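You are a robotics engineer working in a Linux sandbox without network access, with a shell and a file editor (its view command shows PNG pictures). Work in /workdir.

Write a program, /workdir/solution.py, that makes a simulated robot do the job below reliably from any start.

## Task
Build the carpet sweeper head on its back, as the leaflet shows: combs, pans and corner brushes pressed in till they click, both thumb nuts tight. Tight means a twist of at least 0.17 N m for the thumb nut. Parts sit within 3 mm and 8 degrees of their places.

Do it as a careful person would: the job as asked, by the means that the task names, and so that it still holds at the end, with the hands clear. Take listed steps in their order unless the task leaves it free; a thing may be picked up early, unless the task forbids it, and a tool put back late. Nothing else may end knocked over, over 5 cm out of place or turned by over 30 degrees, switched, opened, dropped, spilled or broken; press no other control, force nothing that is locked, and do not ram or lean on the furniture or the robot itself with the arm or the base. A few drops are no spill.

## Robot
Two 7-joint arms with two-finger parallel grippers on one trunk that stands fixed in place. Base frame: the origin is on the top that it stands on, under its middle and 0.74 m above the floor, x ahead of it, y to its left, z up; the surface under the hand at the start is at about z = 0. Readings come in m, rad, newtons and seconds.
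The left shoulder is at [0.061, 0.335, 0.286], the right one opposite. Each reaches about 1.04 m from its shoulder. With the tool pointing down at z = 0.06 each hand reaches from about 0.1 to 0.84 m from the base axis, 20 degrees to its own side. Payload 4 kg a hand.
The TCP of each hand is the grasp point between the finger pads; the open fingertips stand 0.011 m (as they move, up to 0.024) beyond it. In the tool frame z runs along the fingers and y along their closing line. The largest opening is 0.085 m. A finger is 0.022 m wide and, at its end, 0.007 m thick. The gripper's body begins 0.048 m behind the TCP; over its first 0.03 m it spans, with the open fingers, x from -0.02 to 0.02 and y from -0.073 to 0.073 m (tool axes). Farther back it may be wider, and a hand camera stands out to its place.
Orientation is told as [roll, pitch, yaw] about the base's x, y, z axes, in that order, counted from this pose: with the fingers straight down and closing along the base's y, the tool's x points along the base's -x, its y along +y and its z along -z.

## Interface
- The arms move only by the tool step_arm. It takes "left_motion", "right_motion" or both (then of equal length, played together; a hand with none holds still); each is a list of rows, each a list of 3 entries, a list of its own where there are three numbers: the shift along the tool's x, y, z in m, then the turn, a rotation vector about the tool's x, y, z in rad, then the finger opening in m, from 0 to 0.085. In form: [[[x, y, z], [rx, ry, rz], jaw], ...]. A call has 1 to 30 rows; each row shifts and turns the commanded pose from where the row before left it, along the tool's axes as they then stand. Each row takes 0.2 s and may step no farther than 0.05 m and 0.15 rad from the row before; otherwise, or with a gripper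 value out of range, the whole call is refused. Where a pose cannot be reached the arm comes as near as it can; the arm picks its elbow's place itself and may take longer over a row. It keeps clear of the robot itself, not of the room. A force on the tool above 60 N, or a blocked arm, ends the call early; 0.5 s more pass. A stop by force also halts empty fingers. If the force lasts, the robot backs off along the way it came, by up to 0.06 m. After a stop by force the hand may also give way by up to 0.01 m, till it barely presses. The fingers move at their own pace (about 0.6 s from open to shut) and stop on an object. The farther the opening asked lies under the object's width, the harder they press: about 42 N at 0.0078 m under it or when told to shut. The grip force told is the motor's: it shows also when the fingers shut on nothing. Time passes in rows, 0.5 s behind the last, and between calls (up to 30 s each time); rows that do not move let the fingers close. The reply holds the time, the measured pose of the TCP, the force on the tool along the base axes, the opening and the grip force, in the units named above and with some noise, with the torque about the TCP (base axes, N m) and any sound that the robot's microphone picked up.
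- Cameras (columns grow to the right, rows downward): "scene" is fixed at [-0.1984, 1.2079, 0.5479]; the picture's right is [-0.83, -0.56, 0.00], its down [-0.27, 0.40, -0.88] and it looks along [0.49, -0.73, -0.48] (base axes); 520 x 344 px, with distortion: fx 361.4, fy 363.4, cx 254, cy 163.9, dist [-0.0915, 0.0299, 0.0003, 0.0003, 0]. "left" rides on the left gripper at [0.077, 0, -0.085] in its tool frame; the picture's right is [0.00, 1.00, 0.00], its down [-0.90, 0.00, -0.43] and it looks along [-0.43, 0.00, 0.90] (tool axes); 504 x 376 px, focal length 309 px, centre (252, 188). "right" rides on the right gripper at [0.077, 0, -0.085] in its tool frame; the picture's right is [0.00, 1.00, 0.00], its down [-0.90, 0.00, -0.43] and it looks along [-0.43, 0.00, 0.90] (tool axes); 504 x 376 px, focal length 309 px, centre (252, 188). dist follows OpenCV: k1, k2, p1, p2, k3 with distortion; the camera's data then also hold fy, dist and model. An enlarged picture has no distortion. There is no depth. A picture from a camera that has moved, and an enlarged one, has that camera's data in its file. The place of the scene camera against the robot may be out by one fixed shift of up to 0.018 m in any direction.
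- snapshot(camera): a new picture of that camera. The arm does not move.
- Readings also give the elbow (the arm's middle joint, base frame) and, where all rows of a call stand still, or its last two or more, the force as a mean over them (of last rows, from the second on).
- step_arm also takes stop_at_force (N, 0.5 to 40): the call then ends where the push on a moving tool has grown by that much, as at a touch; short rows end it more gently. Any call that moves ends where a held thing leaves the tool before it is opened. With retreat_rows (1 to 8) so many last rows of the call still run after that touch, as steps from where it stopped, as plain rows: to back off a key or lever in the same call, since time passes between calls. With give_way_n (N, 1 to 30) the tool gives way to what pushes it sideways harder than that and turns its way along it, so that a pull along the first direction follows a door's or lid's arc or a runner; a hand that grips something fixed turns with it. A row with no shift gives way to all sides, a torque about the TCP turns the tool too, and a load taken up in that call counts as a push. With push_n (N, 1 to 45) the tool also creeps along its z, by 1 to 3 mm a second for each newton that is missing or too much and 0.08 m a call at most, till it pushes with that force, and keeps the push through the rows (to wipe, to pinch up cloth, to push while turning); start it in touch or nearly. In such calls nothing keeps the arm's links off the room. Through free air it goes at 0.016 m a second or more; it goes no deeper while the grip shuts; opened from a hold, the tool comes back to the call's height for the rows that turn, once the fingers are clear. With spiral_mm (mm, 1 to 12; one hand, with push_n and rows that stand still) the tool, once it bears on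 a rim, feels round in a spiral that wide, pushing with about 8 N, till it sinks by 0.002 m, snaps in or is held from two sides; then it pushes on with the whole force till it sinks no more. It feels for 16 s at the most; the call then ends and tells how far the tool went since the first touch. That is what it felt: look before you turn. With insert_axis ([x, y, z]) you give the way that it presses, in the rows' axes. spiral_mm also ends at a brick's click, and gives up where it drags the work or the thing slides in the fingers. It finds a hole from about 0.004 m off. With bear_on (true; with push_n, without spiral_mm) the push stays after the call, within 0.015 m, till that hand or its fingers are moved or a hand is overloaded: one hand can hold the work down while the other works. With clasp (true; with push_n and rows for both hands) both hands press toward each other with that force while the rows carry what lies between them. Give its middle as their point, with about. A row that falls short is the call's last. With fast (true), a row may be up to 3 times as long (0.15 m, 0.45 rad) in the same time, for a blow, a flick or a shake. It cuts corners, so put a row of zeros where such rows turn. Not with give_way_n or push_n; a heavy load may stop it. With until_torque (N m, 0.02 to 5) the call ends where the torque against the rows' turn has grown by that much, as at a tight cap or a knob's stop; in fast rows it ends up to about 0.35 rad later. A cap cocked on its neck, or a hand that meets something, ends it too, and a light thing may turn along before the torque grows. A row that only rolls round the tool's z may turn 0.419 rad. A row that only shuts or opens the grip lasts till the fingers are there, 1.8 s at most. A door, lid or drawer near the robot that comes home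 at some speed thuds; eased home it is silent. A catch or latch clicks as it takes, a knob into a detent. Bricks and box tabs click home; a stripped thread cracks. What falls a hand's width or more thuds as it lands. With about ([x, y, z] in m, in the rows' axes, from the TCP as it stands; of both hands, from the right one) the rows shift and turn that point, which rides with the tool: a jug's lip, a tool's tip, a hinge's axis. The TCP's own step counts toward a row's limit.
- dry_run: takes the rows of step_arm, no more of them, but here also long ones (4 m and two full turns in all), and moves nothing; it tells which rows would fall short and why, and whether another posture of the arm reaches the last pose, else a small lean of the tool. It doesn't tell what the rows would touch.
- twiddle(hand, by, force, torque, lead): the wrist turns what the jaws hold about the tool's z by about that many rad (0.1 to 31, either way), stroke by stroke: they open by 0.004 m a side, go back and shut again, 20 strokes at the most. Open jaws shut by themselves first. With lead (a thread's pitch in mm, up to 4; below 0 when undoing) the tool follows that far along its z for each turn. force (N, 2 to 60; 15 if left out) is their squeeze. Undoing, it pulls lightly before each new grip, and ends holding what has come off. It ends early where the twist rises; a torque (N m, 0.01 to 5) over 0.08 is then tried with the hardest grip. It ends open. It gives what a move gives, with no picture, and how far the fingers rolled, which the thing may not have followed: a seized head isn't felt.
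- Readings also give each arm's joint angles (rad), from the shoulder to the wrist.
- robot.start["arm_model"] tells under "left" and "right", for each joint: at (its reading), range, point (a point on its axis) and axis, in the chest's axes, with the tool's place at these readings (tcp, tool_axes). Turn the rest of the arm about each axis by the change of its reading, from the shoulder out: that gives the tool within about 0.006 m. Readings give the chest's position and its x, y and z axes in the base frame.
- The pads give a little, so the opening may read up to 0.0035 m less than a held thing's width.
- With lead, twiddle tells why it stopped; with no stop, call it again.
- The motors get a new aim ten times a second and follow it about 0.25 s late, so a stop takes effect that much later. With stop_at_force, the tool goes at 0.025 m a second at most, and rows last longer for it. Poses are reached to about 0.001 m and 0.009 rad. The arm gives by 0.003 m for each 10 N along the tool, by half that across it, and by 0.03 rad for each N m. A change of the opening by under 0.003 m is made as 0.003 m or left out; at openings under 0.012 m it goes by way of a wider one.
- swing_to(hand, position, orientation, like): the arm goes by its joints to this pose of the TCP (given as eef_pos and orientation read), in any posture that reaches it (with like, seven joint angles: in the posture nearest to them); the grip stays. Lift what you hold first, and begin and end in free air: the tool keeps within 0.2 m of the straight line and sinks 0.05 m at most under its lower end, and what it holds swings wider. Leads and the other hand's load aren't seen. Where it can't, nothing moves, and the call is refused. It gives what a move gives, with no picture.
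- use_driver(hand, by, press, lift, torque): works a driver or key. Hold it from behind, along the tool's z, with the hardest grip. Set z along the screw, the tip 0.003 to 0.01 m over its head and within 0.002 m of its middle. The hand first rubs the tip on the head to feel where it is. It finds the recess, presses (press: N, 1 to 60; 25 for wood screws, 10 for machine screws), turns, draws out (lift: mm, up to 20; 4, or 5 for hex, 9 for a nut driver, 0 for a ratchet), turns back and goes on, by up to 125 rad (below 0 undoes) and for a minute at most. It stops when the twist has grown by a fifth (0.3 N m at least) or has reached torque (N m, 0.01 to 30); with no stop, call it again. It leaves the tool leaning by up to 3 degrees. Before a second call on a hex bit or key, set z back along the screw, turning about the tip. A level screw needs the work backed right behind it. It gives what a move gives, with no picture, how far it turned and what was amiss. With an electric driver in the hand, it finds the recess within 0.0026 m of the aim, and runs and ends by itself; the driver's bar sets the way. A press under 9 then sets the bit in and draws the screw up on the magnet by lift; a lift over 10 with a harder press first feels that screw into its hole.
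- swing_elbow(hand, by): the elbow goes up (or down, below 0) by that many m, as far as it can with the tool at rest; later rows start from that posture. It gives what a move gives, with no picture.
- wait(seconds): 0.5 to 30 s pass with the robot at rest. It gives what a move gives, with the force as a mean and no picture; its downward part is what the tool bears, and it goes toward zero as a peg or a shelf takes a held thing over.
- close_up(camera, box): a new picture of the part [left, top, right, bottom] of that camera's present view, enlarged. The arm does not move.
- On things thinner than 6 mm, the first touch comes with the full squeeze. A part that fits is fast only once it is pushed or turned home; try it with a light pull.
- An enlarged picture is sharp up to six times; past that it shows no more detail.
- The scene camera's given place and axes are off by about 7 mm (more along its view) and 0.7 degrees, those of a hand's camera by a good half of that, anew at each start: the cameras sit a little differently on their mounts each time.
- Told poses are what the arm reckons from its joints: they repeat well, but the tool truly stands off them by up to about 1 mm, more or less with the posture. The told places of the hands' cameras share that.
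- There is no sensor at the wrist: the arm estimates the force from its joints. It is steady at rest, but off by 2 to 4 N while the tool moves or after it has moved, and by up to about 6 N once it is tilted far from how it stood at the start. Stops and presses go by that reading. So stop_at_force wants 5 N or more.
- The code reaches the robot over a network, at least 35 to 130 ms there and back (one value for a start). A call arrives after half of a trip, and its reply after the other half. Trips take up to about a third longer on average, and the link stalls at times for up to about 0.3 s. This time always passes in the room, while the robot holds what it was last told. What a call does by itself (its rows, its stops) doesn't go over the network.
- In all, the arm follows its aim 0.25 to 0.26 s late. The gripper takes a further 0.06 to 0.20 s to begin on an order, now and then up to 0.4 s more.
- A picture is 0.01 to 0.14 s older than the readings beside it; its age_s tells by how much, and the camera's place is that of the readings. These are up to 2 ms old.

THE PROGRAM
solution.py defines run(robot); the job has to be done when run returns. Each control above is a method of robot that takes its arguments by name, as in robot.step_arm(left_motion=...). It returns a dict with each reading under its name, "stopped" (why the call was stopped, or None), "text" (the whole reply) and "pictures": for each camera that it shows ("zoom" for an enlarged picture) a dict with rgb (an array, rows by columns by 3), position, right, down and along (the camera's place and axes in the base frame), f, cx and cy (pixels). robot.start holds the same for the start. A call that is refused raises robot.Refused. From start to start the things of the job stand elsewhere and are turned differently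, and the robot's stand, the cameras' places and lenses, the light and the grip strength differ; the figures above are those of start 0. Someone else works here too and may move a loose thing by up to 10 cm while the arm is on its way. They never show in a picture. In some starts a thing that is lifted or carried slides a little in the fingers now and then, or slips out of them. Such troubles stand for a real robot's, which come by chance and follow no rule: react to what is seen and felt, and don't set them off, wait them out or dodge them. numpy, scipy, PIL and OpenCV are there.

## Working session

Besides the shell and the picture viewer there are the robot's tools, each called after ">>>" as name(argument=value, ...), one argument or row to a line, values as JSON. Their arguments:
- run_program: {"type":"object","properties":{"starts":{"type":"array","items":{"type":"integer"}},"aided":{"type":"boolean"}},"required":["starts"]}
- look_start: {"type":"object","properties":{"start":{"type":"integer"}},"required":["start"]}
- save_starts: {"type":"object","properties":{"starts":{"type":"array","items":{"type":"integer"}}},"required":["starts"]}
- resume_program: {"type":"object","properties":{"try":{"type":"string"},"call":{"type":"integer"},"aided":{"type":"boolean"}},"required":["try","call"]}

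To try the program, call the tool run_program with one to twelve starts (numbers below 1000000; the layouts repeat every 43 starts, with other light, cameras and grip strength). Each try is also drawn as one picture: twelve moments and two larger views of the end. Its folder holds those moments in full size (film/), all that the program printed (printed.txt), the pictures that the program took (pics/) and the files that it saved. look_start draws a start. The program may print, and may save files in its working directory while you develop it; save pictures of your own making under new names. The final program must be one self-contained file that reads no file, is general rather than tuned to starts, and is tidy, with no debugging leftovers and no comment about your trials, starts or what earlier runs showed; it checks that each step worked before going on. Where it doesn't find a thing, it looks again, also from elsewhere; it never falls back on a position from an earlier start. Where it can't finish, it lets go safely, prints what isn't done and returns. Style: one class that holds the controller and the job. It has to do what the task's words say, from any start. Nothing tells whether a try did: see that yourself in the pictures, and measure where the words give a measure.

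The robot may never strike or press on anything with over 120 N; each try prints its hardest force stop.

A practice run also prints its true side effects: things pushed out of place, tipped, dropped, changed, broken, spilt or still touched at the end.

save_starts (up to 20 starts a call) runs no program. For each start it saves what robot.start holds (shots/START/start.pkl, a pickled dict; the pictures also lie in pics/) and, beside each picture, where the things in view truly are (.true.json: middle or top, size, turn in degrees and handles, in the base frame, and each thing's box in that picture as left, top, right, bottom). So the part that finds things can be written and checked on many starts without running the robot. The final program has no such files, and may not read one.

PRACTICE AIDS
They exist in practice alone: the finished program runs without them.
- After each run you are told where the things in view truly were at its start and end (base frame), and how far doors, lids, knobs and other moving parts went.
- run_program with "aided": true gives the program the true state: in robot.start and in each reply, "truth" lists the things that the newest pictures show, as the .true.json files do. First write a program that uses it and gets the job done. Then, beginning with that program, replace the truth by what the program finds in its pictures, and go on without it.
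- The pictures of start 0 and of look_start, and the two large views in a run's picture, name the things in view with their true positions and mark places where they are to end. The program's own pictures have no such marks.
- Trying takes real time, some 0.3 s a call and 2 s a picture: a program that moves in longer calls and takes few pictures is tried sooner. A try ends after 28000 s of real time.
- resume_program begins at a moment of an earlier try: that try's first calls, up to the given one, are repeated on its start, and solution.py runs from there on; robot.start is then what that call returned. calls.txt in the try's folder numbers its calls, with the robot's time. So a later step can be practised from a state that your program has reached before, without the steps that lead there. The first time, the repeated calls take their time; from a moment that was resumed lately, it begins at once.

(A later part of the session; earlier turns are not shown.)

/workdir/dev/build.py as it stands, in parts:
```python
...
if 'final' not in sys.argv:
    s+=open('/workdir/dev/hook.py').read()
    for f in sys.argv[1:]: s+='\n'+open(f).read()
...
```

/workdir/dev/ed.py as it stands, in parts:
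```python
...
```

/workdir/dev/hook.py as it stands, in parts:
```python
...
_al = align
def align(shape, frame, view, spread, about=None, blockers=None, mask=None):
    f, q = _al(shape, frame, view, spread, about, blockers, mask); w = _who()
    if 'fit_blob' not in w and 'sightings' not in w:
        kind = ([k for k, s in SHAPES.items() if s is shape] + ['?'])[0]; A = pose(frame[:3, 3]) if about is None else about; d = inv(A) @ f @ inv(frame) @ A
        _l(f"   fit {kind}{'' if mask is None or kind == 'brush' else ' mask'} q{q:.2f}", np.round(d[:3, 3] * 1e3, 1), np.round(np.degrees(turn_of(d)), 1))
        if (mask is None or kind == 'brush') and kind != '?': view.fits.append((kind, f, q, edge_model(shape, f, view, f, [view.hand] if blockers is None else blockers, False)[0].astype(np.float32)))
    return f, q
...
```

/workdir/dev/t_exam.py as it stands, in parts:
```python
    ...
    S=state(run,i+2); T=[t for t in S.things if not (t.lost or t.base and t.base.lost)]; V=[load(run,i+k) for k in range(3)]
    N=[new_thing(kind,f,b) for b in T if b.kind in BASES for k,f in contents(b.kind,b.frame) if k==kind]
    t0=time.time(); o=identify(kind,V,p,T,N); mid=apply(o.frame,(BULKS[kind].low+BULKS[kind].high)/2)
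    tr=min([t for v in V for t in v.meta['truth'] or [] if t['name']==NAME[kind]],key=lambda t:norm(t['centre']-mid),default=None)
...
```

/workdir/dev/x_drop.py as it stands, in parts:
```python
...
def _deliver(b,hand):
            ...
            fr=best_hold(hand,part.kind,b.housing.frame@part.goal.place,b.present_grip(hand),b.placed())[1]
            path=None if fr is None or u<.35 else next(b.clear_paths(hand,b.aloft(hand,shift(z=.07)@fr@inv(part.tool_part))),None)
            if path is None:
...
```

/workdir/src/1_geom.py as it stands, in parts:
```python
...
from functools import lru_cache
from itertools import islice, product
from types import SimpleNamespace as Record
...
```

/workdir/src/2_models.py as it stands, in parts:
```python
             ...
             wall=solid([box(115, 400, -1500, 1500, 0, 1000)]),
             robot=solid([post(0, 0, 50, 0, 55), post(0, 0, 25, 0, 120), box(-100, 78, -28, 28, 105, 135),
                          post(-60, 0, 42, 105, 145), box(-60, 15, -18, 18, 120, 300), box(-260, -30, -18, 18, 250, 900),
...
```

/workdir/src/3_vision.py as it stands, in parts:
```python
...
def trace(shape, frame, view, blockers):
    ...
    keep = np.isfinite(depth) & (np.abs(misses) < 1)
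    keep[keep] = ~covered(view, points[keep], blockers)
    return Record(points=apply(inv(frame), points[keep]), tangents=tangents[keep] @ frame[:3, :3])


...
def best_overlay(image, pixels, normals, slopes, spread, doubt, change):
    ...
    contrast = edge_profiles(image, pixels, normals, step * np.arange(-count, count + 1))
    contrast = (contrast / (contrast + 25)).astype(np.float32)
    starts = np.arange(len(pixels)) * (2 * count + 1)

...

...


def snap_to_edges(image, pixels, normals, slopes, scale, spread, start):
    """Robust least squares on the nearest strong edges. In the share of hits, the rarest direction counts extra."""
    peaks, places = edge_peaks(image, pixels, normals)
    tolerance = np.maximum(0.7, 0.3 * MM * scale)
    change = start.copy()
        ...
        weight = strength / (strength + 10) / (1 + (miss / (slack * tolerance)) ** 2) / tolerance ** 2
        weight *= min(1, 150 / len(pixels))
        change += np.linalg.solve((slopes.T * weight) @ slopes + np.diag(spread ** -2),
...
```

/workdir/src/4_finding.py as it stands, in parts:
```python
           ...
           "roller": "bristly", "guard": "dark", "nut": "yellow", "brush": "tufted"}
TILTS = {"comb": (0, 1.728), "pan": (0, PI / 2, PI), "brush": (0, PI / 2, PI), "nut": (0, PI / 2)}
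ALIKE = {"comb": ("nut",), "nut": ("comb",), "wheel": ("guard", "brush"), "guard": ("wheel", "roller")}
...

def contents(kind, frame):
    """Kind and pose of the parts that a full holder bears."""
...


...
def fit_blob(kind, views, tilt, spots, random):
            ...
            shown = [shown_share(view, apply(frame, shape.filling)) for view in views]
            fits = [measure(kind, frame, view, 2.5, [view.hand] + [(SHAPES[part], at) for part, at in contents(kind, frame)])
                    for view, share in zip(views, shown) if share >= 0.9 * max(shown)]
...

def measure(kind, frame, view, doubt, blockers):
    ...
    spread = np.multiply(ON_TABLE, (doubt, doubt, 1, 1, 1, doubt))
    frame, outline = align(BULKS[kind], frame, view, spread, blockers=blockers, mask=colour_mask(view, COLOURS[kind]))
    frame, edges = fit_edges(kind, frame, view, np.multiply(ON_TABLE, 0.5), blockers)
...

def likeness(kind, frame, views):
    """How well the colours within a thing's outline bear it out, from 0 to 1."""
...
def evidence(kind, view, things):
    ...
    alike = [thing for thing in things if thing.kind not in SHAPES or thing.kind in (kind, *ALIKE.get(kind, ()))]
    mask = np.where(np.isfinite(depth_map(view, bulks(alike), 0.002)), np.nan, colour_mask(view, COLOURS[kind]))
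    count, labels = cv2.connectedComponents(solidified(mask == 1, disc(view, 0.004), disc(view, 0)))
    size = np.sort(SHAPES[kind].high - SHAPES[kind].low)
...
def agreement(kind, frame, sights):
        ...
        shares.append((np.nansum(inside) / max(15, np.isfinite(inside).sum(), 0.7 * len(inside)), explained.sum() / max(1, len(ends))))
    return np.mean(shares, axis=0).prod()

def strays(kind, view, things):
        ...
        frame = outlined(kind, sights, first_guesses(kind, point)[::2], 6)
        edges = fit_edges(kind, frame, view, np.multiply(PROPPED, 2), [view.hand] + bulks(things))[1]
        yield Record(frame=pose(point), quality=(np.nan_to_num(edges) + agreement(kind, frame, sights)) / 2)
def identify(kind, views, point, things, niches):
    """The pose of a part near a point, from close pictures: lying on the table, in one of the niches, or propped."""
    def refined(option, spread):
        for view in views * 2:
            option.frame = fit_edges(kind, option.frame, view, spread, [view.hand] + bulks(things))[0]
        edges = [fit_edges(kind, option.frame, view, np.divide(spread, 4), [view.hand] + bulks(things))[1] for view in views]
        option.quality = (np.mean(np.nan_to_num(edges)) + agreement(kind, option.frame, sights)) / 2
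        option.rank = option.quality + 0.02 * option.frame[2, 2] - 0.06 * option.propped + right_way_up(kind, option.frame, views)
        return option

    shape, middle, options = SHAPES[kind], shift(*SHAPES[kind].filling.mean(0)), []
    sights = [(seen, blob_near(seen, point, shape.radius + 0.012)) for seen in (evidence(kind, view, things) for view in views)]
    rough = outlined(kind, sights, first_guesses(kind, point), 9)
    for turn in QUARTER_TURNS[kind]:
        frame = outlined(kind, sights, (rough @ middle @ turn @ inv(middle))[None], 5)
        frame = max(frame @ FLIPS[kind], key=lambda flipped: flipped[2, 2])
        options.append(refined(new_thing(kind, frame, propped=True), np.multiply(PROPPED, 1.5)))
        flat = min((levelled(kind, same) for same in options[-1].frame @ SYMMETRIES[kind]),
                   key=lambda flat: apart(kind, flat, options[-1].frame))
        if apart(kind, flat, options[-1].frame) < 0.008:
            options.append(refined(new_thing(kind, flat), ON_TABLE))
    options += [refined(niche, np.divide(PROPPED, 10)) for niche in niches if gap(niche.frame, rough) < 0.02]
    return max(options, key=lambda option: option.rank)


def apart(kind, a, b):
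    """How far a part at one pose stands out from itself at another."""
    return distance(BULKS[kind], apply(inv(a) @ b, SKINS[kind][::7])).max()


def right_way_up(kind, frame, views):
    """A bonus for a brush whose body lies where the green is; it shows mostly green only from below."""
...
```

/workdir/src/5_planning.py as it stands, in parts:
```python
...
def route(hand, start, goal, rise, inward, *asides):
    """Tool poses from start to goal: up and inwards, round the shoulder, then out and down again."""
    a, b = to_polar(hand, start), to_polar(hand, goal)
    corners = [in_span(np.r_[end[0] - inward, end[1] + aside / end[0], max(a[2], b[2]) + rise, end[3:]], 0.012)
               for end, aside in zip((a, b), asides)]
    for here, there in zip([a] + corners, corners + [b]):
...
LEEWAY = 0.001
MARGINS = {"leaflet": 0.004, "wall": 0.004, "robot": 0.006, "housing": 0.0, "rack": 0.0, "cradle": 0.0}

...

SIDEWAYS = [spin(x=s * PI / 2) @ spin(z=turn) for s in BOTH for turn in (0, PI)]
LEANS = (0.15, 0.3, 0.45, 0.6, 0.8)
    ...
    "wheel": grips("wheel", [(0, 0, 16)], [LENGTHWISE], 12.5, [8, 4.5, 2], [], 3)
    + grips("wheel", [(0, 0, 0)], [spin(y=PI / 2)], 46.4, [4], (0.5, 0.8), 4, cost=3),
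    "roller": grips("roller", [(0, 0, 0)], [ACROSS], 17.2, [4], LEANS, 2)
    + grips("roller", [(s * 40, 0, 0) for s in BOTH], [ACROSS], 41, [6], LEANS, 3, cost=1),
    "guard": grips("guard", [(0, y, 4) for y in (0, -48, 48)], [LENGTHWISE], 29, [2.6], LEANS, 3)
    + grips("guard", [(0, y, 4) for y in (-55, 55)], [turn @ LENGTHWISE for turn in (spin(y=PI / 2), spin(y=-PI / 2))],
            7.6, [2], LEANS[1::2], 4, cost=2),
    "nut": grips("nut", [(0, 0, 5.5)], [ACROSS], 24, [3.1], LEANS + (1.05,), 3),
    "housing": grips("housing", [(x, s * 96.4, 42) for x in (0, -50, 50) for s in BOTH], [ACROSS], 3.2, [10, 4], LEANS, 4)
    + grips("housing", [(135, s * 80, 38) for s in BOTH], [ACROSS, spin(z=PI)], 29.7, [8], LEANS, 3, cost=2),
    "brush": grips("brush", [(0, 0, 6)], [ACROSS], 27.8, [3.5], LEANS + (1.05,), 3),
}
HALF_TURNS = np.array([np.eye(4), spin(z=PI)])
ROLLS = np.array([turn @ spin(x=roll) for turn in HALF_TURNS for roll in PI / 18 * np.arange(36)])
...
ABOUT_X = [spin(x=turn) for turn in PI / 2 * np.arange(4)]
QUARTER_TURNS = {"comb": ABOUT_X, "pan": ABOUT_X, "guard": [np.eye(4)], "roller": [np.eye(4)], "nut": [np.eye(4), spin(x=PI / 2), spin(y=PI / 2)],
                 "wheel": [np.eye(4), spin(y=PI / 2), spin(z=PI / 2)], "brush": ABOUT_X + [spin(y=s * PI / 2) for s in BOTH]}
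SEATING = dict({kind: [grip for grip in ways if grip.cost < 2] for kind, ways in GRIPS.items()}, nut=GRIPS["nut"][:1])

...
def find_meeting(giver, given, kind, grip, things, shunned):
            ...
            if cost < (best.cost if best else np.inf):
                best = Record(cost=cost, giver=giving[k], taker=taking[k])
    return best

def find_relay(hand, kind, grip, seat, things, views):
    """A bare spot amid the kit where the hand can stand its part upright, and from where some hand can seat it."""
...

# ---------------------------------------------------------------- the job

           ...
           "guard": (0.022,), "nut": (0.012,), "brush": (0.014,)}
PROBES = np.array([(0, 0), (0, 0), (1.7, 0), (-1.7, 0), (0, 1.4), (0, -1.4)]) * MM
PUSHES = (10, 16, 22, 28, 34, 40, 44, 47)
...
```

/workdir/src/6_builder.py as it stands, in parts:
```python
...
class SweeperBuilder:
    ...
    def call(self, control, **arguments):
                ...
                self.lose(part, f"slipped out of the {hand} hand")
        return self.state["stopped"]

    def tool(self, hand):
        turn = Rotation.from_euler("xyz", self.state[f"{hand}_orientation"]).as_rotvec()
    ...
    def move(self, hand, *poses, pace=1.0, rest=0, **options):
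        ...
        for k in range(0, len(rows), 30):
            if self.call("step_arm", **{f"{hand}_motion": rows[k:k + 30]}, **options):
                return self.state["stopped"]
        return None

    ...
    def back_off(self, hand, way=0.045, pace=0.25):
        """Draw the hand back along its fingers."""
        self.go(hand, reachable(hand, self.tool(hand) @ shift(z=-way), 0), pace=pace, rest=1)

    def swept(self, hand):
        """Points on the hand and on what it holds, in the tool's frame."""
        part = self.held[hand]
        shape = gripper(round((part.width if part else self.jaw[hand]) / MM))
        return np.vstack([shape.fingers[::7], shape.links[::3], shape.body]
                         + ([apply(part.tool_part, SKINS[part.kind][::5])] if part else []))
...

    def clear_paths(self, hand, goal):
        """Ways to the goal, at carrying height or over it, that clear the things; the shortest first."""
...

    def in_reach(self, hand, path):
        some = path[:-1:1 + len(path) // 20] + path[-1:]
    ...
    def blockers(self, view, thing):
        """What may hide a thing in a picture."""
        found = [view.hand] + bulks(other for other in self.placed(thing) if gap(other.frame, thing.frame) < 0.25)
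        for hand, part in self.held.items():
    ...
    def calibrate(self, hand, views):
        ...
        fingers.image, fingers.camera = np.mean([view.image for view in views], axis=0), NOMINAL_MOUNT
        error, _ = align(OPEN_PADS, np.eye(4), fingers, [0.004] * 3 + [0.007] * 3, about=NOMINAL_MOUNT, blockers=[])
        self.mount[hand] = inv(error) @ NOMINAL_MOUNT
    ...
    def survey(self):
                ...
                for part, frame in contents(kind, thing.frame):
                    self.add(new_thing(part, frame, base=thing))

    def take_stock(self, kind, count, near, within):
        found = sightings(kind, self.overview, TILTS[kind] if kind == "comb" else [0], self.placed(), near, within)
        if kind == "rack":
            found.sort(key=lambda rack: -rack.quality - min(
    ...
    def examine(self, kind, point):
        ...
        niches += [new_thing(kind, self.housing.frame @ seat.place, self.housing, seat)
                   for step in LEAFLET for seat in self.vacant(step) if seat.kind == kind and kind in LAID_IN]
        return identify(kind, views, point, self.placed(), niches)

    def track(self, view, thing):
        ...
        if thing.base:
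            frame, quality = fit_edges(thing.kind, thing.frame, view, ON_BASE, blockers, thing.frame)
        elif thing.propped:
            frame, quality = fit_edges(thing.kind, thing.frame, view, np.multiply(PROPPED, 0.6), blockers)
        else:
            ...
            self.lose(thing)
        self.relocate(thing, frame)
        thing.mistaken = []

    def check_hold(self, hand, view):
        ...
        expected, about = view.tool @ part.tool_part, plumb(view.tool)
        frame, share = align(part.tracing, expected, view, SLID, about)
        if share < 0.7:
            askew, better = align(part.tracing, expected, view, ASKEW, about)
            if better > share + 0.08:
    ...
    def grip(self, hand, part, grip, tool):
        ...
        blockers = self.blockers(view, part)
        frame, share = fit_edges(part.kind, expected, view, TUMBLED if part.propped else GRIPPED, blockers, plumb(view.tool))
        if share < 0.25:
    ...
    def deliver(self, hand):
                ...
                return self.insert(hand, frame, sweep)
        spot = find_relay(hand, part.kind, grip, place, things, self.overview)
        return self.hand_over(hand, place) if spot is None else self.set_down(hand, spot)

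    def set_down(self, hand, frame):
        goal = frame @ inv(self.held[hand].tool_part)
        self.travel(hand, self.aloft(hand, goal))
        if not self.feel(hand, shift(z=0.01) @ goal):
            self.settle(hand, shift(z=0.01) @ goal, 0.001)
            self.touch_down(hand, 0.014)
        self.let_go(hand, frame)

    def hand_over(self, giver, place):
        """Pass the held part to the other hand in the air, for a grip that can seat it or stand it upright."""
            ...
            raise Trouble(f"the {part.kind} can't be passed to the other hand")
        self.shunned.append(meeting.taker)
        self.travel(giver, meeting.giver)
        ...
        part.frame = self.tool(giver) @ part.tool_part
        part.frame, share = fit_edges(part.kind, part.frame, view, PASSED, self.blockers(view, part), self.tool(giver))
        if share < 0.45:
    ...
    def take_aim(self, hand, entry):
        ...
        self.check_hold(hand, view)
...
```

```bash
cd /workdir && grep -h "out of reach, appr" runs/017_*/log.txt runs/016_*/log.txt | sed -E 's/F \[[^]]*\] o[0-9.]+ g[0-9]+//; s/hand out of reach, approached as far as the arm can//; s/\(1 is at the shoulder\)//; s/ +/ /g' | cut -c1-230 | head -24; grep -c "unfold n0" runs/017_*/log.txt; grep -c "dry " runs/017_*/log.txt
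```

```text
c1048 t1737 l look_at/travel/unfold n5 [ 224.2 -281.5 294.9] left : row 4 (row 4: the arm would meet the other arm; short by 0.036 m and 0.0 rad)
c1275 t2022 r _dev/take/travel n30 [246. 12.2 429. ] right : row 16 (row 16: joint 1 at its end ; short by 0.014 m and 0.07 rad)
c1278 t2023 r _dev/withdraw n4 [252.4 10.4 439.8] right : row 2 (row 2: joint 1 at its end ; short by 0.01 m and 0.0 rad)
c1329 t2113 r park/travel n30 [172.7 181.5 400.3] right : row 6 (row 6: joint 6 at its end ; short by 0.013 m and 0.0 rad)
c920 t1672 l take/park/travel n30 [310.2 197.2 437.8] left : row 8 (row 8: joint 6 at its end ; short by 0.008 m and 0.017 rad)
c936 t1683 l _dev/withdraw n4 [349.9 217.4 449.3] left : row 3 (row 3: joint 6 at its end ; short by 0.005 m and 0.0 rad)
c1745 t3428 r examine/look_at/travel n18 [236.4 46.6 288.3] stops so far: 2, the hardest at 79 N | right : row 15 (row 15: joint 1 at its end ; short by 0.04 m and 0.0 rad)
c1453 t2731 r park/travel/unfold n3 [-53.3 149.4 359.7] right : row 3 (row 3: joint 6 at its end ; short by 0.021 m and 0.0 rad)
c476 t755 r _find/find_again/travel n5 [373.4 83.3 357.8] right : row 1 (row 1: joint 1 at its end ; short by 0.028 m and 0.052 rad)
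c515 t838 r _find/find_again/travel n5 [370. 87.5 358.9] right : row 1 (row 1: joint 1 at its end ; short by 0.02 m and 0.035 rad)
c575 t966 r _find/find_again/travel n5 [376.2 84.2 360.3] right : row 1 (row 1: joint 1 at its end ; short by 0.03 m and 0.052 rad)
c991 t1741 l unfold n1 [ 233.4 -247. 463.1] left : row 1 (row 1: the arm would meet the other arm; short by 0.011 m and 0.0 rad)
c997 t1765 r _find/find_again/travel n8 [294.8 97.2 341.8] right : row 6 (row 6: joint 1 at its end ; short by 0.022 m and 0.035 rad)
c704 t1357 r unfold n6 [ 23.1 97.2 321.4] right : row 5 (row 5: the arm would meet the other arm; short by 0.014 m and 0.0 rad)
c117 t195 r _lw/lower/settle n2 [225.8 575.6 83.5] right : row 1 (row 1: joint 4 at its end ; short by 0.004 m and 0.017 rad)
c498 t837 r unfold n6 [128.4 271.6 299.5] right : row 5 (row 5: the arm would meet the other arm; short by 0.035 m and 0.0 rad)
runs/017_start1/log.txt:11
runs/017_start2/log.txt:4
runs/017_start3/log.txt:2
runs/017_start5/log.txt:7
runs/017_start7/log.txt:4
runs/017_start9/log.txt:2
runs/017_start1/log.txt:97
runs/017_start2/log.txt:20
runs/017_start3/log.txt:0
runs/017_start5/log.txt:40
runs/017_start7/log.txt:20
runs/017_start9/log.txt:0
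```

```bash
cd /workdir && cat > /tmp/e5.py <<'EOF'
exec(open('/workdir/dev/ed.py').read())
# multi-view align
sub(3,
('''def align(shape''','''    contrast = (contrast / (contrast + 25))'''),
'''def align(shape, frame, views, spread, about=None, blockers=(), colour=None):
    """Fit a model's edges to one picture or several, or its outline to where they show a colour.

    spread is the doubt about the pose: three shifts and three turns in the frame about.
    Gives the fitted pose and the share of the model's edge points that lie on an edge (NaN if too few show).
    """
    about = pose(frame[:3, 3]) if about is None else about
    images = [colour_mask(view, colour) if colour else view.image for view in views]
    spread, change, share = np.array(spread, float), np.zeros(6), 0.0

    def moved():
        return about @ pose(change[:3], change[3:]) @ inv(about) @ frame

    for doubt in (1.0, 0.25, 0.0):
        models = [edge_model(shape, moved(), view, about, [view.hand, *blockers], bool(colour)) for view in views]
        scans = [(image, *model[:2]) for image, model in zip(images, models) if len(model[0])]
        _, normals, slopes, scale = map(np.concatenate, zip(*models))
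        if len(normals) < 15:
            return frame, np.nan
        if np.percentile(norm(slopes * spread * doubt, axis=1), 90) > 1:
            change += best_overlay(scans, slopes, spread, doubt, change)
        if doubt < 1:
            change, share = snap_to_edges(scans, normals, slopes, scale, spread, change)
    return moved(), share


def best_overlay(scans, slopes, spread, doubt, change):
    """The change of pose that lays the most edge points on contrast."""
    some = slice(None, None, 1 + len(slopes) // 500)
    slopes = slopes[some]
    wander = np.percentile(norm(slopes * spread * doubt, axis=1), 90)
    step = max(1.0, wander / 20)
    count = int(3 * wander / step) + 4
    contrast = np.vstack([edge_profiles(*scan, step * np.arange(-count, count + 1)) for scan in scans])[some]
''',
'starts = np.arange(len(pixels))','starts = np.arange(len(slopes))',
'def snap_to_edges(image, pixels, normals,','def snap_to_edges(scans, normals,',
'''    peaks, places = edge_peaks(image, pixels, normals)
    tolerance''','''    peaks, places = map(np.vstack, zip(*(edge_peaks(*scan) for scan in scans)))
    tolerance''',
'150 / len(pixels)','150 / len(slopes)',
'covered(view, points[keep], blockers)\n    return Record','covered(view, points[keep], [view.hand, *blockers])\n    return Record')
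sub(4,
'''[view.hand] + [(SHAPES[part], at) for part, at in contents(kind, frame)])''','''[(SHAPES[part], at) for part, at in contents(kind, frame)])''',
('''    frame, outline = align(BULKS[kind]''','''def likeness'''),
'''    frame, outline = align(BULKS[kind], frame, [view], spread, None, blockers, COLOURS[kind])
    frame, edges = fit_edges(kind, frame, [view], np.multiply(ON_TABLE, 0.5), blockers)
    return frame, edges if np.isnan(outline) or kind in ("wheel", "roller") else (outline + edges) / 2


def fit_edges(kind, frame, views, spread, blockers, about=None):
    """Fit a thing to its edges; a brush to the outline of its green body or, where its tufts hide that, to theirs."""
    if kind != "brush":
        return align(SHAPES[kind], frame, views, spread, about, blockers)
    eyes = apply(inv(frame), [view.camera[:3, 3] for view in views])
    shape, colour = (BULKS[kind], "tufted") if min(eyes[:, 2] / norm(eyes, axis=1)) > 0.96 else (SHAPES[kind], "greenness")
    return align(shape, frame, views, spread, about, blockers, colour)


''',
'''def contents(''','''def laid_flat(kind, frame):
    """The resting pose that a part at that pose, or at one that looks the same, is nearest to."""
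    return min((levelled(kind, same) for same in frame @ SYMMETRIES[kind]), key=lambda flat: apart(kind, flat, frame))


def apart(kind, a, b):
    """How far a part at one pose stands out from itself at another."""
    return distance(BULKS[kind], apply(inv(a) @ b, SKINS[kind][::7])).max()


def contents(''',
'''    mask = np.where(np.isfinite(depth_map(view, bulks(alike), 0.002)), np.nan, colour_mask(view, COLOURS[kind]))
''','''    known = solidified(np.isfinite(depth_map(view, bulks(alike), 0.002)), disc(view, 0.02), disc(view, 0))
    mask = np.where(known, np.nan, colour_mask(view, COLOURS[kind]))
''',
'''fit_edges(kind, frame, view, np.multiply(PROPPED, 2), [view.hand] + bulks(things))[1]''','''fit_edges(kind, frame, [view], np.multiply(PROPPED, 2), bulks(things))[1]''',
('''    def refined(option, spread):''','''def right_way_up'''),
'''    def refined(option, spread):
        option.frame = fit_edges(kind, option.frame, views, spread, bulks(things))[0]
        if not option.propped and not option.base:
            option.frame = levelled(kind, option.frame)
        edges = [fit_edges(kind, option.frame, [view], np.divide(spread, 4), bulks(things))[1] for view in views]
        sunk = max(0, -0.002 - clearance(apply(option.frame, SKINS[kind][::3]), things).min())
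        option.quality = (np.mean(np.nan_to_num(edges)) + agreement(kind, option.frame, sights)) / 2 - 40 * sunk
        option.rank = option.quality + 0.02 * option.frame[2, 2] - 0.06 * option.propped + right_way_up(kind, option.frame, views)
        return option

    shape, middle, options = SHAPES[kind], shift(*SHAPES[kind].filling.mean(0)), []
    sights = [(seen, blob_near(seen, point, shape.radius + 0.012)) for seen in (evidence(kind, view, things) for view in views)]
    rough = outlined(kind, sights, first_guesses(kind, point), 9)
    for turn in QUARTER_TURNS[kind]:
        frame = outlined(kind, sights, (rough @ middle @ turn @ inv(middle))[None], 5)
        frame = max(frame @ FLIPS[kind], key=lambda flipped: flipped[2, 2])
        options.append(refined(new_thing(kind, frame, propped=True), np.multiply(PROPPED, 1.5)))
        flat = laid_flat(kind, options[-1].frame)
        if apart(kind, flat, options[-1].frame) < 0.006:
            options.append(refined(new_thing(kind, flat), ON_TABLE))
    options += [refined(niche, np.multiply(PROPPED, 1.5 if niche.propped else 0.1))
                for niche in niches if gap(niche.frame @ middle, rough @ middle) < 0.02]
    return max(options, key=lambda option: option.rank)


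''',
'''    return np.mean(shares, axis=0).prod()''','''    return np.mean(shares, axis=0).prod()''',
'''TILTS = {"comb": (0, 1.728), "pan": (0, PI / 2, PI), "brush": (0, PI / 2, PI), "nut": (0, PI / 2)}''',
'''TILTS = {"comb": (0, 1.728), "brush": (0, PI / 2, PI), "nut": (0, PI / 2)}''')
sub(1,'''             robot=solid(''','''             fence=solid([box(-1000, 1000, 0, 1000, 0, 330)]),
             robot=solid(''')
sub(5,
'''    corners = [in_span(np.r_[end[0] - inward, end[1] + aside / end[0], max(a[2], b[2]) + rise, end[3:]], 0.012)
               for end, aside in zip((a, b), asides)]''',
'''    top = max(a[2], b[2]) + rise
    corners = [in_span(np.r_[end[0] - inward, end[1] + aside / end[0], top, end[3:5] * max(0, 1 - (top - end[2]) / 0.25), end[5]],
                       0.012) for end, aside in zip((a, b), asides)]''',
'''from start to goal: up and inwards, round the shoulder, then out and down again.''','''from start to goal: up, inwards and more upright, round the shoulder, then out and down again.''',
'''    + grips("wheel", [(0, 0, 0)], [spin(y=PI / 2)], 46.4, [4], (0.5, 0.8), 4, cost=3),''',
'''    + grips("wheel", [(0, 0, 0)], tipped(0.6, 0.85), 46.4, [2], [], 4, cost=3)
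    + grips("wheel", [(0, 0, 0)], tipped(1.2, PI / 2), 46.4, [4, 1], [], 4, cost=5),''',
'''[ACROSS], 24, [3.1], LEANS + (1.05,), 3),''','''[ACROSS], 24, [3.1], LEANS + (1.05,), 3)
    + grips("nut", [(0, 0, 5.25)], tipped(PI / 2), 24, [5], [], 3, cost=5),''',
'''[ACROSS], 27.8, [3.5], LEANS + (1.05,), 3),''','''[ACROSS], 27.8, [3.5], LEANS + (1.05,), 3)
    + grips("brush", [(0, 0, 5)], tipped(2.1, 2.36), 27.8, [4], [], 3, cost=5)
    + grips("brush", [(0, 0, 5)], tipped(PI / 2, PI), 27.8, [5], [], 3, cost=8),''',
'''SIDEWAYS = [''','''def tipped(*angles):
    return [spin(y=s * angle) for angle in angles for s in BOTH]


SIDEWAYS = [''',
'''[turn @ LENGTHWISE for turn in (spin(y=PI / 2), spin(y=-PI / 2))],
            7.6''','''[turn @ LENGTHWISE for turn in tipped(PI / 2)], 7.6''',
'''[LENGTHWISE], 29, [2.6], LEANS, 3)
''','''[LENGTHWISE], 29, [2.6], LEANS, 3)
    + grips("guard", [(0, y, 4) for y in (0, -65, 65)], [LENGTHWISE], 29, [0.5], LEANS[1::2], 4, cost=2)
''',
('''def find_relay(''','''# ---------------------------------------------------------------- the job'''),
'''def find_relay(hand, kind, grip, rest, seat, things, views):
    """A bare spot amid the kit where the hand can put its part down in that resting pose, to be taken anew; or None.

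    An upright part must be able to go from there straight to its seat.
    """
    random = np.random.default_rng(len(things))
    kit = np.array([thing.frame[:2, 3] for thing in things if thing.kind in SHAPES])
    trials = np.c_[random.choice(kit, 2500) + random.uniform(-0.2, 0.2, (2500, 2)), random.uniform(-PI, PI, 2500)]
    trials = trials[(trials[:, 0] > 0.08) & (trials[:, 0] < 0.62) & (np.abs(trials[:, 1] - seat[1, 3]) < 0.5)]
    body = apply(rest, SKINS[kind][::1 + len(SKINS[kind]) // 30])
    room = clearance(placed(trials, body).reshape(-1, 3), things, table=False).reshape(len(trials), -1).min(1)
    trials, room = trials[room > 0.012], room[room > 0.012]
    if not len(trials):
        return None
    ground = placed(trials, np.r_[body * (1, 1, 0), probes(kind, 0)[1]])
    bare = np.max([coverage([view], "bare", ground) for view in views], axis=0)
    frames = np.array([pose((x, y, 0), (0, 0, yaw)) @ rest for x, y, yaw in trials])[:, None]
    if rest[2, 2] > 0.9:
        takers = [taker for taker in HANDS if best_grip(kind, [seat], things, (), [taker], SEATING[kind]).cost < np.inf]
        ways, onward = SEATING[kind], [seat]
    else:
        takers, ways, onward = HANDS, [way for way in GRIPS[kind] if way.cost < 4], []
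    handiest = min(ways, key=lambda way: way.cost + (rest @ SYMMETRIES[kind] @ way.tool)[:, 2, 2].min())
    costs = (excess(room, 0.06, 0.012) + excess(bare, 1, 0.9) + norm(trials[:, :2] - seat[:2, 3], axis=1)
             + holds(hand, kind, frames, grip)[1].min(1)
             + np.min([holds(taker, kind, frames, handiest)[1].min(1) for taker in takers] + [room + np.inf], 0))
    for k in np.argsort(costs)[:15]:
        cost, frame = best_hold(hand, kind, frames[k, 0], grip, things)
        if cost + costs[k] < np.inf and best_grip(kind, [frame, *onward], things, (), takers, ways).cost < np.inf:
            return frame
    return None


''',
'''PROBES = np''','''HALFWAY = {"brush": resting("brush", PI / 2), "nut": resting("nut", PI / 2), "wheel": shift(z=0.0132) @ spin(y=PI / 2)}
PROBES = np''',
'''"wall": 0.004, ''','''"wall": 0.004, "fence": 0.004, ''')
sub(6,
'''        return self.state["stopped"]

    def tool(''','''        return self.state["stopped"] or ("out of reach" if "out of reach" in self.state["text"] else None)

    def tool(''',
'''            if self.call("step_arm", **{f"{hand}_motion": rows[k:k + 30]}, **options):
                return self.state["stopped"]
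''','''            stopped = self.call("step_arm", **{f"{hand}_motion": rows[k:k + 30]}, **options)
            if stopped:
                return stopped
''',
'''        self.go(hand, reachable(hand, self.tool(hand) @ shift(z=-way), 0), pace=pace, rest=1)''',
'''        self.move(hand, reachable(hand, self.tool(hand) @ shift(z=-way), 0), pace=pace, rest=1)''',
('''    def clear_paths(''','''    def in_reach('''),
'''    def clear_path(self, hand, goal):
        """The shortest way to the goal, at carrying height or over it, that clears the things and suits the arm; or None."""
        start, unfit = self.aloft(hand, self.tool(hand)), []
        needed = min(0.015, self.room(hand, start) - 0.002, self.room(hand, goal) - 0.002)
        for detour in DETOURS:
            if len(unfit) < 6 and all(norm(np.subtract(detour, other)) > 0.09 for other in unfit):
                path = [start] + [self.aloft(hand, tool) for tool in route(hand, start, goal, *detour)][:-1]
                if all(self.room(hand, tool) > needed for tool in path[::3] + path[1::3] + path[2::3]):
                    if self.in_reach(hand, path + [goal]):
                        return path + [goal]
                    unfit.append(detour)
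        return None

    def travel(self, hand, goal):
        """Go to a pose through free air. If the arm has wound itself up, unfold it and begin again."""
        if not self.held[hand]:
            self.jaw[hand] = OPEN
        for wound in (False, True):
            if wound:
                self.unfold(hand)
            path = self.clear_path(hand, goal)
            if path and not self.move(hand, *path, rest=1):
                return
            if path and self.state["stopped"]:
                raise Trouble(f"the {hand} hand was stopped on its way")
        raise Trouble(f"the {hand} hand has no clear way")

''',
'''        found = [view.hand] + bulks(''','''        found = bulks(''',
'''        error, _ = align(OPEN_PADS, np.eye(4), fingers, [0.004] * 3 + [0.007] * 3, about=NOMINAL_MOUNT, blockers=[])''',
'''        fingers.hand = OPEN_PADS, shift(z=-1)
        error, _ = align(OPEN_PADS, np.eye(4), [fingers], [0.004] * 3 + [0.007] * 3, NOMINAL_MOUNT)''',
'''                    self.add(new_thing(part, frame, base=thing))
''','''                    self.add(new_thing(part, frame, base=thing))
        spread = [thing.frame[1, 3] for thing in self.things if thing.kind in SHAPES]
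        self.add(new_thing("fence", shift(y=max(spread) + 0.22)))
        self.add(new_thing("fence", shift(y=min(spread) - 0.22) @ spin(z=PI)))
''',
'''                   for step in LEAFLET for seat in self.vacant(step) if seat.kind == kind and kind in LAID_IN]
''','''                   if kind in LAID_IN else new_thing(kind, self.housing.frame @ seat.place @ shift(z=0.003), propped=True)
                   for step in LEAFLET for seat in self.vacant(step) if seat.kind == kind]
''',
'thing.frame, view, ON_BASE','thing.frame, [view], ON_BASE',
'thing.frame, view, np.multiply(PROPPED, 0.6), blockers','thing.frame, [view], np.multiply(PROPPED, (1, 1, 0.15, 0.6, 0.6, 0.6)), blockers',
'part.tracing, expected, view, SLID','part.tracing, expected, [view], SLID',
'part.tracing, expected, view, ASKEW','part.tracing, expected, [view], ASKEW',
'expected, view, TUMBLED','expected, [view], TUMBLED',
'part.frame, view, PASSED','part.frame, [view], PASSED',
'self.housing.frame, view, STAYED','self.housing.frame, [view], STAYED',
'part.frame, view, ON_BASE','part.frame, [view], ON_BASE',
'''        self.relocate(thing, frame)
        thing.mistaken = []''','''        self.relocate(thing, frame if thing.base or thing.propped else levelled(thing.kind, frame))
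        thing.mistaken = []''',
('''        spot = find_relay(''','''    def set_down'''),
'''        spot = find_relay(hand, part.kind, grip, resting(part.kind), place, things, self.overview)
        meeting = self.plan_meeting(hand, place) if spot is None else None
        if meeting:
            return self.hand_over(hand, meeting)
        if spot is None and part.kind in HALFWAY:
            spot = find_relay(hand, part.kind, grip, HALFWAY[part.kind], place, things, self.overview)
        if spot is None:
            part.regrip = False
            raise Trouble(f"there is no way to bring the {part.kind} to its seat")
        return self.set_down(hand, spot)

''',
'''        goal = frame @ inv(self.held[hand].tool_part)
        self.travel(hand, self.aloft(hand, goal))''','''        part = self.held[hand]
        goal = frame @ inv(part.tool_part)
        self.travel(hand, self.aloft(hand, goal))''',
'''            self.touch_down(hand, 0.014)
        self.let_go(hand, frame)
''','''            self.touch_down(hand, 0.014)
        self.let_go(hand, laid_flat(part.kind, frame))
''',
('''    def hand_over(self, giver''','''        self.shunned.append(meeting.taker)'''),
'''    def plan_meeting(self, giver, place):
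        """Where the other hand can take the held part in the air, by a grip that can seat it or stand it upright."""
        kind, given = self.held[giver].kind, self.present_grip(giver)
        ranked = sorted(SEATING[kind], key=lambda grip: grip.cost + min(
            best_hold(OTHER[giver], kind, place, grip, self.placed())[0], 23 + 3 * grip.tool[2, 2]))
        return next(filter(None, (find_meeting(giver, given, kind, grip, self.placed(), self.shunned) for grip in ranked[:12])), None)

    def hand_over(self, giver, meeting):
        taker, part, given, grip = OTHER[giver], self.held[giver], self.present_grip(giver), meeting.grip
''')
sub(5,'best = Record(cost=cost, giver=giving[k]','best = Record(cost=cost, grip=grip, giver=giving[k]')
sub(1,'from itertools import islice, product','from itertools import product')
sub('/workdir/dev/hook.py',
'''def align(shape, frame, view, spread, about=None, blockers=None, mask=None):
    f, q = _al(shape, frame, view, spread, about, blockers, mask); w = _who()
    if 'fit_blob' not in w and 'sightings' not in w:''','''def align(shape, frame, views, spread, about=None, blockers=(), mask=None):
    f, q = _al(shape, frame, views, spread, about, blockers, mask); w = _who(); view = views[0]
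    if not any(x in w for x in ('fit_blob', 'sightings', 'refined', 'strays')):''',
'[view.hand] if blockers is None else blockers','[view.hand, *blockers]')
sub('/workdir/dev/x_drop.py','next(b.clear_paths(hand,b.aloft(hand,shift(z=.07)@fr@inv(part.tool_part))),None)','b.clear_path(hand,b.aloft(hand,shift(z=.07)@fr@inv(part.tool_part)))')
EOF
python3 /tmp/e5.py; grep -n "align(\|fit_edges(" src/*.py | grep -v "def " | grep -v "\[view\]\|views" ; export OMP_NUM_THREADS=1; python3 dev/t_exam.py wheel 017 > /tmp/w.txt & (for k in pan guard brush; do echo $k; python3 dev/t_exam.py $k 017; done) > /tmp/p.txt; wait; paste <(cut -c1-66 /tmp/w.txt) ; grep -v "q-\|q0.[0-2]" /tmp/p.txt
```

```text
src/6_builder.py:240:        error, _ = align(OPEN_PADS, np.eye(4), fingers, [0.004] * 3 + [0.007] * 3, about=NOMINAL_MOUNT, blockers=[])
src/6_builder.py:328:            frame, quality = fit_edges(thing.kind, thing.frame, view, ON_BASE, blockers, thing.frame)
src/6_builder.py:330:            frame, quality = fit_edges(thing.kind, thing.frame, view, np.multiply(PROPPED, 0.6), blockers)
src/6_builder.py:346:        frame, share = align(part.tracing, expected, view, SLID, about)
src/6_builder.py:348:            askew, better = align(part.tracing, expected, view, ASKEW, about)
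src/6_builder.py:419:        frame, share = fit_edges(part.kind, expected, view, TUMBLED if part.propped else GRIPPED, blockers, plumb(view.tool))
src/6_builder.py:481:        part.frame, share = fit_edges(part.kind, part.frame, view, PASSED, self.blockers(view, part), self.tool(giver))
src/6_builder.py:545:        frame, share = fit_edges("housing", self.housing.frame, view, STAYED, self.blockers(view, self.housing))
src/6_builder.py:638:        frame, share = fit_edges(part.kind, part.frame, view, ON_BASE, self.blockers(view, part), part.frame)
start1 66 q0.83 rack ax -0.00 ([1, -1, 1], 0.03) 2s
start1 79 q0.79 table ax 0.00 ([1, 0, -4], 0.027) 3s
start1 92 q0.79 rack ax -0.00 ([0, -1, 1], 0.03) 2s
start1 99 q0.79 prop ax 0.01 ([1, 0, 0], 0.031) 3s
start2 128 q0.67 prop ax -0.93 ([0, 0, -1], 0.014) 2s
start2 131 q0.86 prop ax -0.93 ([0, 0, -1], 0.014) 2s
start2 155 q0.85 table ax 0.00 ([-1, 0, -7], 0.03) 3s
start2 162 q0.64 prop ax 0.99 ([0, 0, -5], 0.014) 2s
start2 185 q0.91 prop ax 0.94 ([-1, -1, -3], 0.018) 3s
start3 68 q0.92 prop ax 0.94 ([1, -1, -1], 0.018) 3s
start3 91 q0.90 prop ax 0.03 ([0, 0, 0], 0.054) 3s
start3 119 q0.83 table ax 0.00 ([0, 0, 0], 0.023) 3s
start3 132 q0.90 prop ax 0.01 ([0, 0, -1], 0.054) 3s
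start5 88 q0.12 prop ax 0.53 ([3, -95, -6], 0.023) 2s
start5 91 q0.19 prop ax -0.35 ([111, -89, -1], 0.023) 2s
start5 100 q0.81 table ax 0.00 ([0, 0, 0], 0.023) 3s
start5 107 q0.05 table ax 0.00 ([-164, 161, -1], 0.024) 2s
start5 110 q0.48 prop ax -0.10 ([-5, 0, 5], 0.024) 3s
start5 114 q0.10 prop ax -0.74 ([-96, 87, -8], 0.024) 2s
start5 129 q0.85 rack ax -0.01 ([0, -1, 1], 0.03) 2s
start5 142 q0.58 rack ax 0.00 ([0, -1, 1], 0.03) 2s
start7 83 q0.86 table ax 0.00 ([1, 0, -7], 0.03) 3s
start7 90 q0.15 table ax 0.00 ([74, -15, -7], 0.03) 2s
start7 93 q0.87 prop ax -0.01 ([0, 0, 0], 0.03) 2s
start7 106 q0.92 prop ax -0.93 ([0, 0, -1], 0.014) 2s
start7 123 q0.88 prop ax -0.01 ([0, 0, 0], 0.054) 3s
start7 131 q0.87 table ax 0.00 ([0, 1, 0], 0.023) 3s
start9 65 q0.85 prop ax 0.94 ([0, 0, -2], 0.014) 2s
start9 75 q0.74 prop ax 0.97 ([-1, 0, -5], 0.014) 2s
start9 83 q0.16 prop ax 0.37 ([106, 18, -10], 0.03) 2s
start9 93 q0.81 table ax 0.00 ([-1, 1, -7], 0.03) 3s
start9 100 q0.85 table ax 0.00 ([0, 0, -7], 0.03) 2s
pan
start1 39 q0.95 table ax 1.00 ([1, 0, 0], 0.02) 3s
start1 51 q0.95 prop ax 0.77 ([0, -1, 0], 0.052) 3s
start2 37 q0.80 prop ax -0.98 ([2, -1, -3], 0.027) 3s
start2 61 q0.91 table ax 1.00 ([0, 0, 0], 0.02) 3s
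start3 39 q0.96 prop ax 0.04 ([0, 0, 0], 0.018) 3s
start3 46 q0.94 table ax 1.00 ([0, 0, 0], 0.02) 3s
start5 47 q0.92 table ax 1.00 ([0, 0, 0], 0.02) 3s
start5 54 q0.94 prop ax 1.00 ([-1, -1, 0], 0.064) 3s
start5 69 q0.94 table ax 1.00 ([0, 0, 0], 0.02) 3s
start7 46 q0.94 prop ax 1.00 ([1, 0, -1], 0.063) 3s
start7 61 q0.93 prop ax 0.04 ([0, 0, 0], 0.018) 3s
start9 41 q0.83 table ax 1.00 ([-1, 0, 0], 0.02) 3s
start9 48 q0.90 table ax 1.00 ([-1, 0, 0], 0.02) 3s
guard
start1 154 q0.94 table ax 1.00 ([1, -1, 0], 0.004) 2s
start1 167 q0.96 table ax 1.00 ([1, 0, 0], 0.004) 2s
start2 262 q0.78 table ax 1.00 ([-1, 0, 0], 0.004) 2s
start2 272 q0.75 prop ax 0.94 ([-2, 0, -3], 0.033) 2s
start3 233 q0.95 table ax 1.00 ([1, 0, 0], 0.004) 2s
start3 246 q0.91 table ax 1.00 ([0, 0, 0], 0.004) 2s
start5 208 q0.94 table ax 1.00 ([0, 0, 0], 0.004) 2s
start5 222 q0.30 prop ax 0.99 ([47, 43, 23], 0.048) 2s
start5 225 q0.64 prop ax 1.00 ([0, 0, 0], 0.048) 2s
start5 257 q0.34 prop ax 0.26 ([-200, -597, 98], 0.004) 1s
start5 278 q0.41 prop ax 0.18 ([-207, -506, 88], 0.004) 1s
start5 281 q0.30 prop ax -0.10 ([-210, -683, 91], 0.004) 1s
start5 339 q0.37 prop ax 0.21 ([302, 787, 13], 0.048) 1s
brush
start1 218 q1.00 table ax -1.00 None 2s
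start1 225 q0.62 prop ax 0.87 ([0, -2, 0], 0.01) 2s
start1 232 q0.95 table ax 1.00 None 2s
start1 250 q0.89 prop ax -0.84 ([-224, -130, -42], 0.054) 2s
start7 257 q0.99 table ax -1.00 None 2s
start7 264 q0.88 table ax 1.00 None 2s
start7 276 q0.98 table ax -1.00 None 2s
start7 283 q0.89 table ax 0.00 None 2sTraceback (most recent call last):
  File "/tmp/e5.py", line 111, in <module>
    sub(1,'''             robot=solid(''','''             fence=solid([box(-1000, 1000, 0, 1000, 0, 330)]),
    ~~~^^^^^^^^^^^^^^^^^^^^^^^^^^^^^^^^^^^^^^^^^^^^^^^^^^^^^^^^^^^^^^^^^^^^^^^^^^^^^^^^^^^^^^^^^^^^^^^^^^^^
                 robot=solid(''')
                 ^^^^^^^^^^^^^^^^
  File "<string>", line 9, in sub
AssertionError:              robot=solid(
```

```bash
cd /workdir && python3 - <<'EOF'
s=open('/tmp/e5.py').read(); i=s.index("sub(1,'''             robot=solid(")
s="exec(open('/workdir/dev/ed.py').read())\n"+s[i:].replace("sub(1,'''             robot=solid(","sub(2,'''             robot=solid(" if 'robot=solid' in open('/workdir/src/2_models.py').read() else "sub(1,'''             robot=solid(")
exec(s)
sub(4,'''        sunk = max(0, -0.002 - clearance(apply(option.frame, SKINS[kind][::3]), things).min())
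''','''        sunk = np.mean(clearance(apply(option.frame, SKINS[kind]), things) < -0.001)
''','- 40 * sunk','- 2 * sunk',
'''        flat = laid_flat(kind, options[-1].frame)
        if apart(kind, flat, options[-1].frame) < 0.006:
            options.append(refined(new_thing(kind, flat), ON_TABLE))
''','''        options.append(refined(new_thing(kind, laid_flat(kind, options[-1].frame)), ON_TABLE))
''',
'''        frame = outlined(kind, sights, (rough @ middle @ turn @ inv(middle))[None], 5)
''','''        frame = outlined(kind, sights, (rough @ middle @ turn @ inv(middle))[None], 1 if kind == "wheel" else 5)
''',
('''    eyes = apply(inv(frame), [view''','''

def likeness'''),
'''    eyes = apply(inv(frame), [view.camera[:3, 3] for view in views])
    oblique = [view for view, eye in zip(views, eyes) if eye[2] < 0.96 * norm(eye)]
    if oblique:
        return align(SHAPES[kind], frame, oblique, spread, about, blockers, "greenness")
    return align(BULKS[kind], frame, views, spread, about, blockers, "tufted")
''','QUARTER_TURNS','VARIANTS')
sub(5,('QUARTER_TURNS = ','SEATING = '),'''VARIANTS = {"comb": ABOUT_X, "pan": ABOUT_X, "guard": [np.eye(4)], "roller": [np.eye(4)], "nut": ABOUT_X[:2] + tipped(PI / 2),
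            "brush": ABOUT_X + tipped(PI / 2), "wheel": [np.eye(4)] + [turn @ spin(y=0.3) for turn in ABOUT_X]}
''')
sub('/workdir/dev/t_exam.py',"if k==kind]\n","if k==kind]+[new_thing(kind,S.housing.frame@s.place,S.housing,s) if kind in LAID_IN else new_thing(kind,S.housing.frame@s.place@shift(z=.003),propped=True) for st in LEAFLET for s in st if s.kind==kind and not any(t.seat is s for t in T)]\n")
EOF
grep -n "align(\|fit_edges(" src/*.py | grep -v "def " | grep -v "\[view\]\|views\|fingers\|oblique" ; export OMP_NUM_THREADS=1; python3 dev/t_exam.py wheel 017 > /tmp/w.txt & (for k in brush roller nut comb; do echo $k; python3 dev/t_exam.py $k 017; done;python3 dev/t_exam.py pan 017_start2:37; python3 dev/t_exam.py guard 017_start2:272 017_start5:225 017_start9:191) > /tmp/p.txt; wait; cat /tmp/w.txt /tmp/p.txt | grep -v "q-\|q0.[0-2]" | sed 's/start//; s/, /,/g; s/ [0-9]*s$//' | paste - - 
```

```text
1 66 q0.90 prop ax -0.00 ([0,-1,0],0.03)	1 79 q0.83 prop ax -0.01 ([0,0,2],0.027)
1 92 q0.89 prop ax -0.00 ([0,-1,0],0.03)	1 99 q0.79 prop ax -0.00 ([1,0,0],0.031)
2 128 q0.67 prop ax -0.94 ([0,0,-1],0.014)	2 131 q0.87 prop ax -0.94 ([0,0,-1],0.014)
2 155 q0.89 prop ax -0.01 ([-1,0,-3],0.03)	2 162 q0.69 prop ax 0.92 ([-1,0,-3],0.014)
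2 185 q0.89 prop ax 0.93 ([-1,-1,-3],0.018)	3 68 q0.91 prop ax 0.94 ([1,-1,-1],0.018)
3 91 q0.90 prop ax 0.03 ([0,0,0],0.054)	3 119 q0.84 table ax 0.00 ([0,0,0],0.023)
3 132 q0.90 prop ax 0.01 ([0,0,-1],0.054)	5 100 q0.81 table ax 0.00 ([0,0,0],0.023)
5 110 q0.42 table ax 0.00 ([-6,3,-1],0.024)	5 129 q0.85 rack ax -0.01 ([0,-1,1],0.03)
5 142 q0.56 rack ax 0.00 ([0,-1,1],0.03)	7 83 q0.91 prop ax -0.01 ([1,1,-1],0.03)
7 93 q0.86 prop ax -0.02 ([0,1,0],0.03)	7 106 q0.92 prop ax -0.93 ([0,0,-1],0.014)
7 123 q0.86 prop ax -0.01 ([0,0,0],0.054)	7 131 q0.88 table ax 0.00 ([0,1,0],0.023)
9 65 q0.85 prop ax 0.94 ([0,0,-2],0.014)	9 75 q0.87 prop ax 0.94 ([0,0,-2],0.014)
9 93 q0.86 prop ax -0.03 ([-1,1,-1],0.03)	9 100 q0.89 prop ax -0.00 ([0,0,-2],0.03)
brush	1 218 q1.00 table ax -1.00 None
1 225 q0.85 table ax 1.00 ([0,0,-1],0.01)	1 232 q0.95 table ax 1.00 None
1 250 q0.98 table ax -1.00 ([-223,-127,-44],0.054)	7 257 q0.99 table ax -1.00 None
7 264 q0.89 table ax 1.00 None	7 276 q0.98 table ax -1.00 None
7 283 q0.89 table ax 0.00 None	roller
1 122 q0.82 cradle ax 0.01 ([1,-1,-3],0.031)	1 137 q0.93 prop ax 0.06 ([1,0,0],0.025)
2 210 q0.81 prop ax -0.54 ([-1,0,-2],0.053)	2 249 q0.90 table ax 0.00 ([0,0,-1],0.021)
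3 153 q0.87 prop ax -0.34 ([0,0,-1],0.05)	3 163 q0.90 prop ax -0.03 ([0,0,-2],0.031)
5 173 q0.89 prop ax -0.06 ([0,0,-1],0.025)	5 186 q0.83 prop ax 0.10 ([0,0,0],0.031)
7 158 q0.86 cradle ax 0.00 ([0,0,0],0.028)	7 172 q0.87 prop ax -0.19 ([1,1,-1],0.036)
9 126 q0.87 prop ax -0.13 ([-1,1,-1],0.033)	9 137 q0.94 table ax 0.00 ([0,0,-1],0.021)
9 144 q0.84 cradle ax -0.01 ([0,0,0],0.028)	9 150 q0.90 prop ax 0.00 ([0,0,-1],0.028)
nut	1 180 q0.97 table ax 1.00 ([1,0,0],0.005)
1 187 q0.96 table ax 1.00 ([1,0,0],0.005)	7 219 q0.96 table ax 1.00 None
7 226 q0.93 table ax 1.00 None	comb
1 13 q0.97 table ax 1.00 ([1,-1,0],0.019)	1 25 q0.97 table ax -0.16 ([1,-1,-1],0.005)
2 13 q0.96 table ax 1.00 ([-1,1,0],0.019)	2 25 q0.96 table ax 1.00 ([0,0,0],0.019)
3 13 q0.97 table ax 1.00 ([1,0,0],0.019)	3 25 q0.98 table ax -0.16 ([0,0,-1],0.005)
5 13 q0.95 prop ax 0.87 ([0,0,0],0.058)	5 23 q0.96 table ax 1.00 ([0,0,0],0.019)
5 35 q0.96 table ax 1.00 ([0,0,0],0.019)	7 13 q0.95 table ax 1.00 ([1,0,0],0.019)
7 25 q0.97 table ax -0.16 ([0,0,-1],0.005)	7 32 q0.97 table ax -0.16 ([1,0,-1],0.005)
9 13 q0.97 table ax -0.16 ([0,0,-1],0.005)	9 27 q0.97 table ax -0.16 ([0,0,-1],0.005)
2 37 q0.88 prop ax 0.99 ([0,0,-2],0.027)	2 272 q0.73 prop ax 0.94 ([-2,0,-3],0.033)
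5 225 q0.64 prop ax 1.00 ([0,0,0],0.048)	9 191 q0.62 table ax 1.00 ([0,0,-5],0.009)
```

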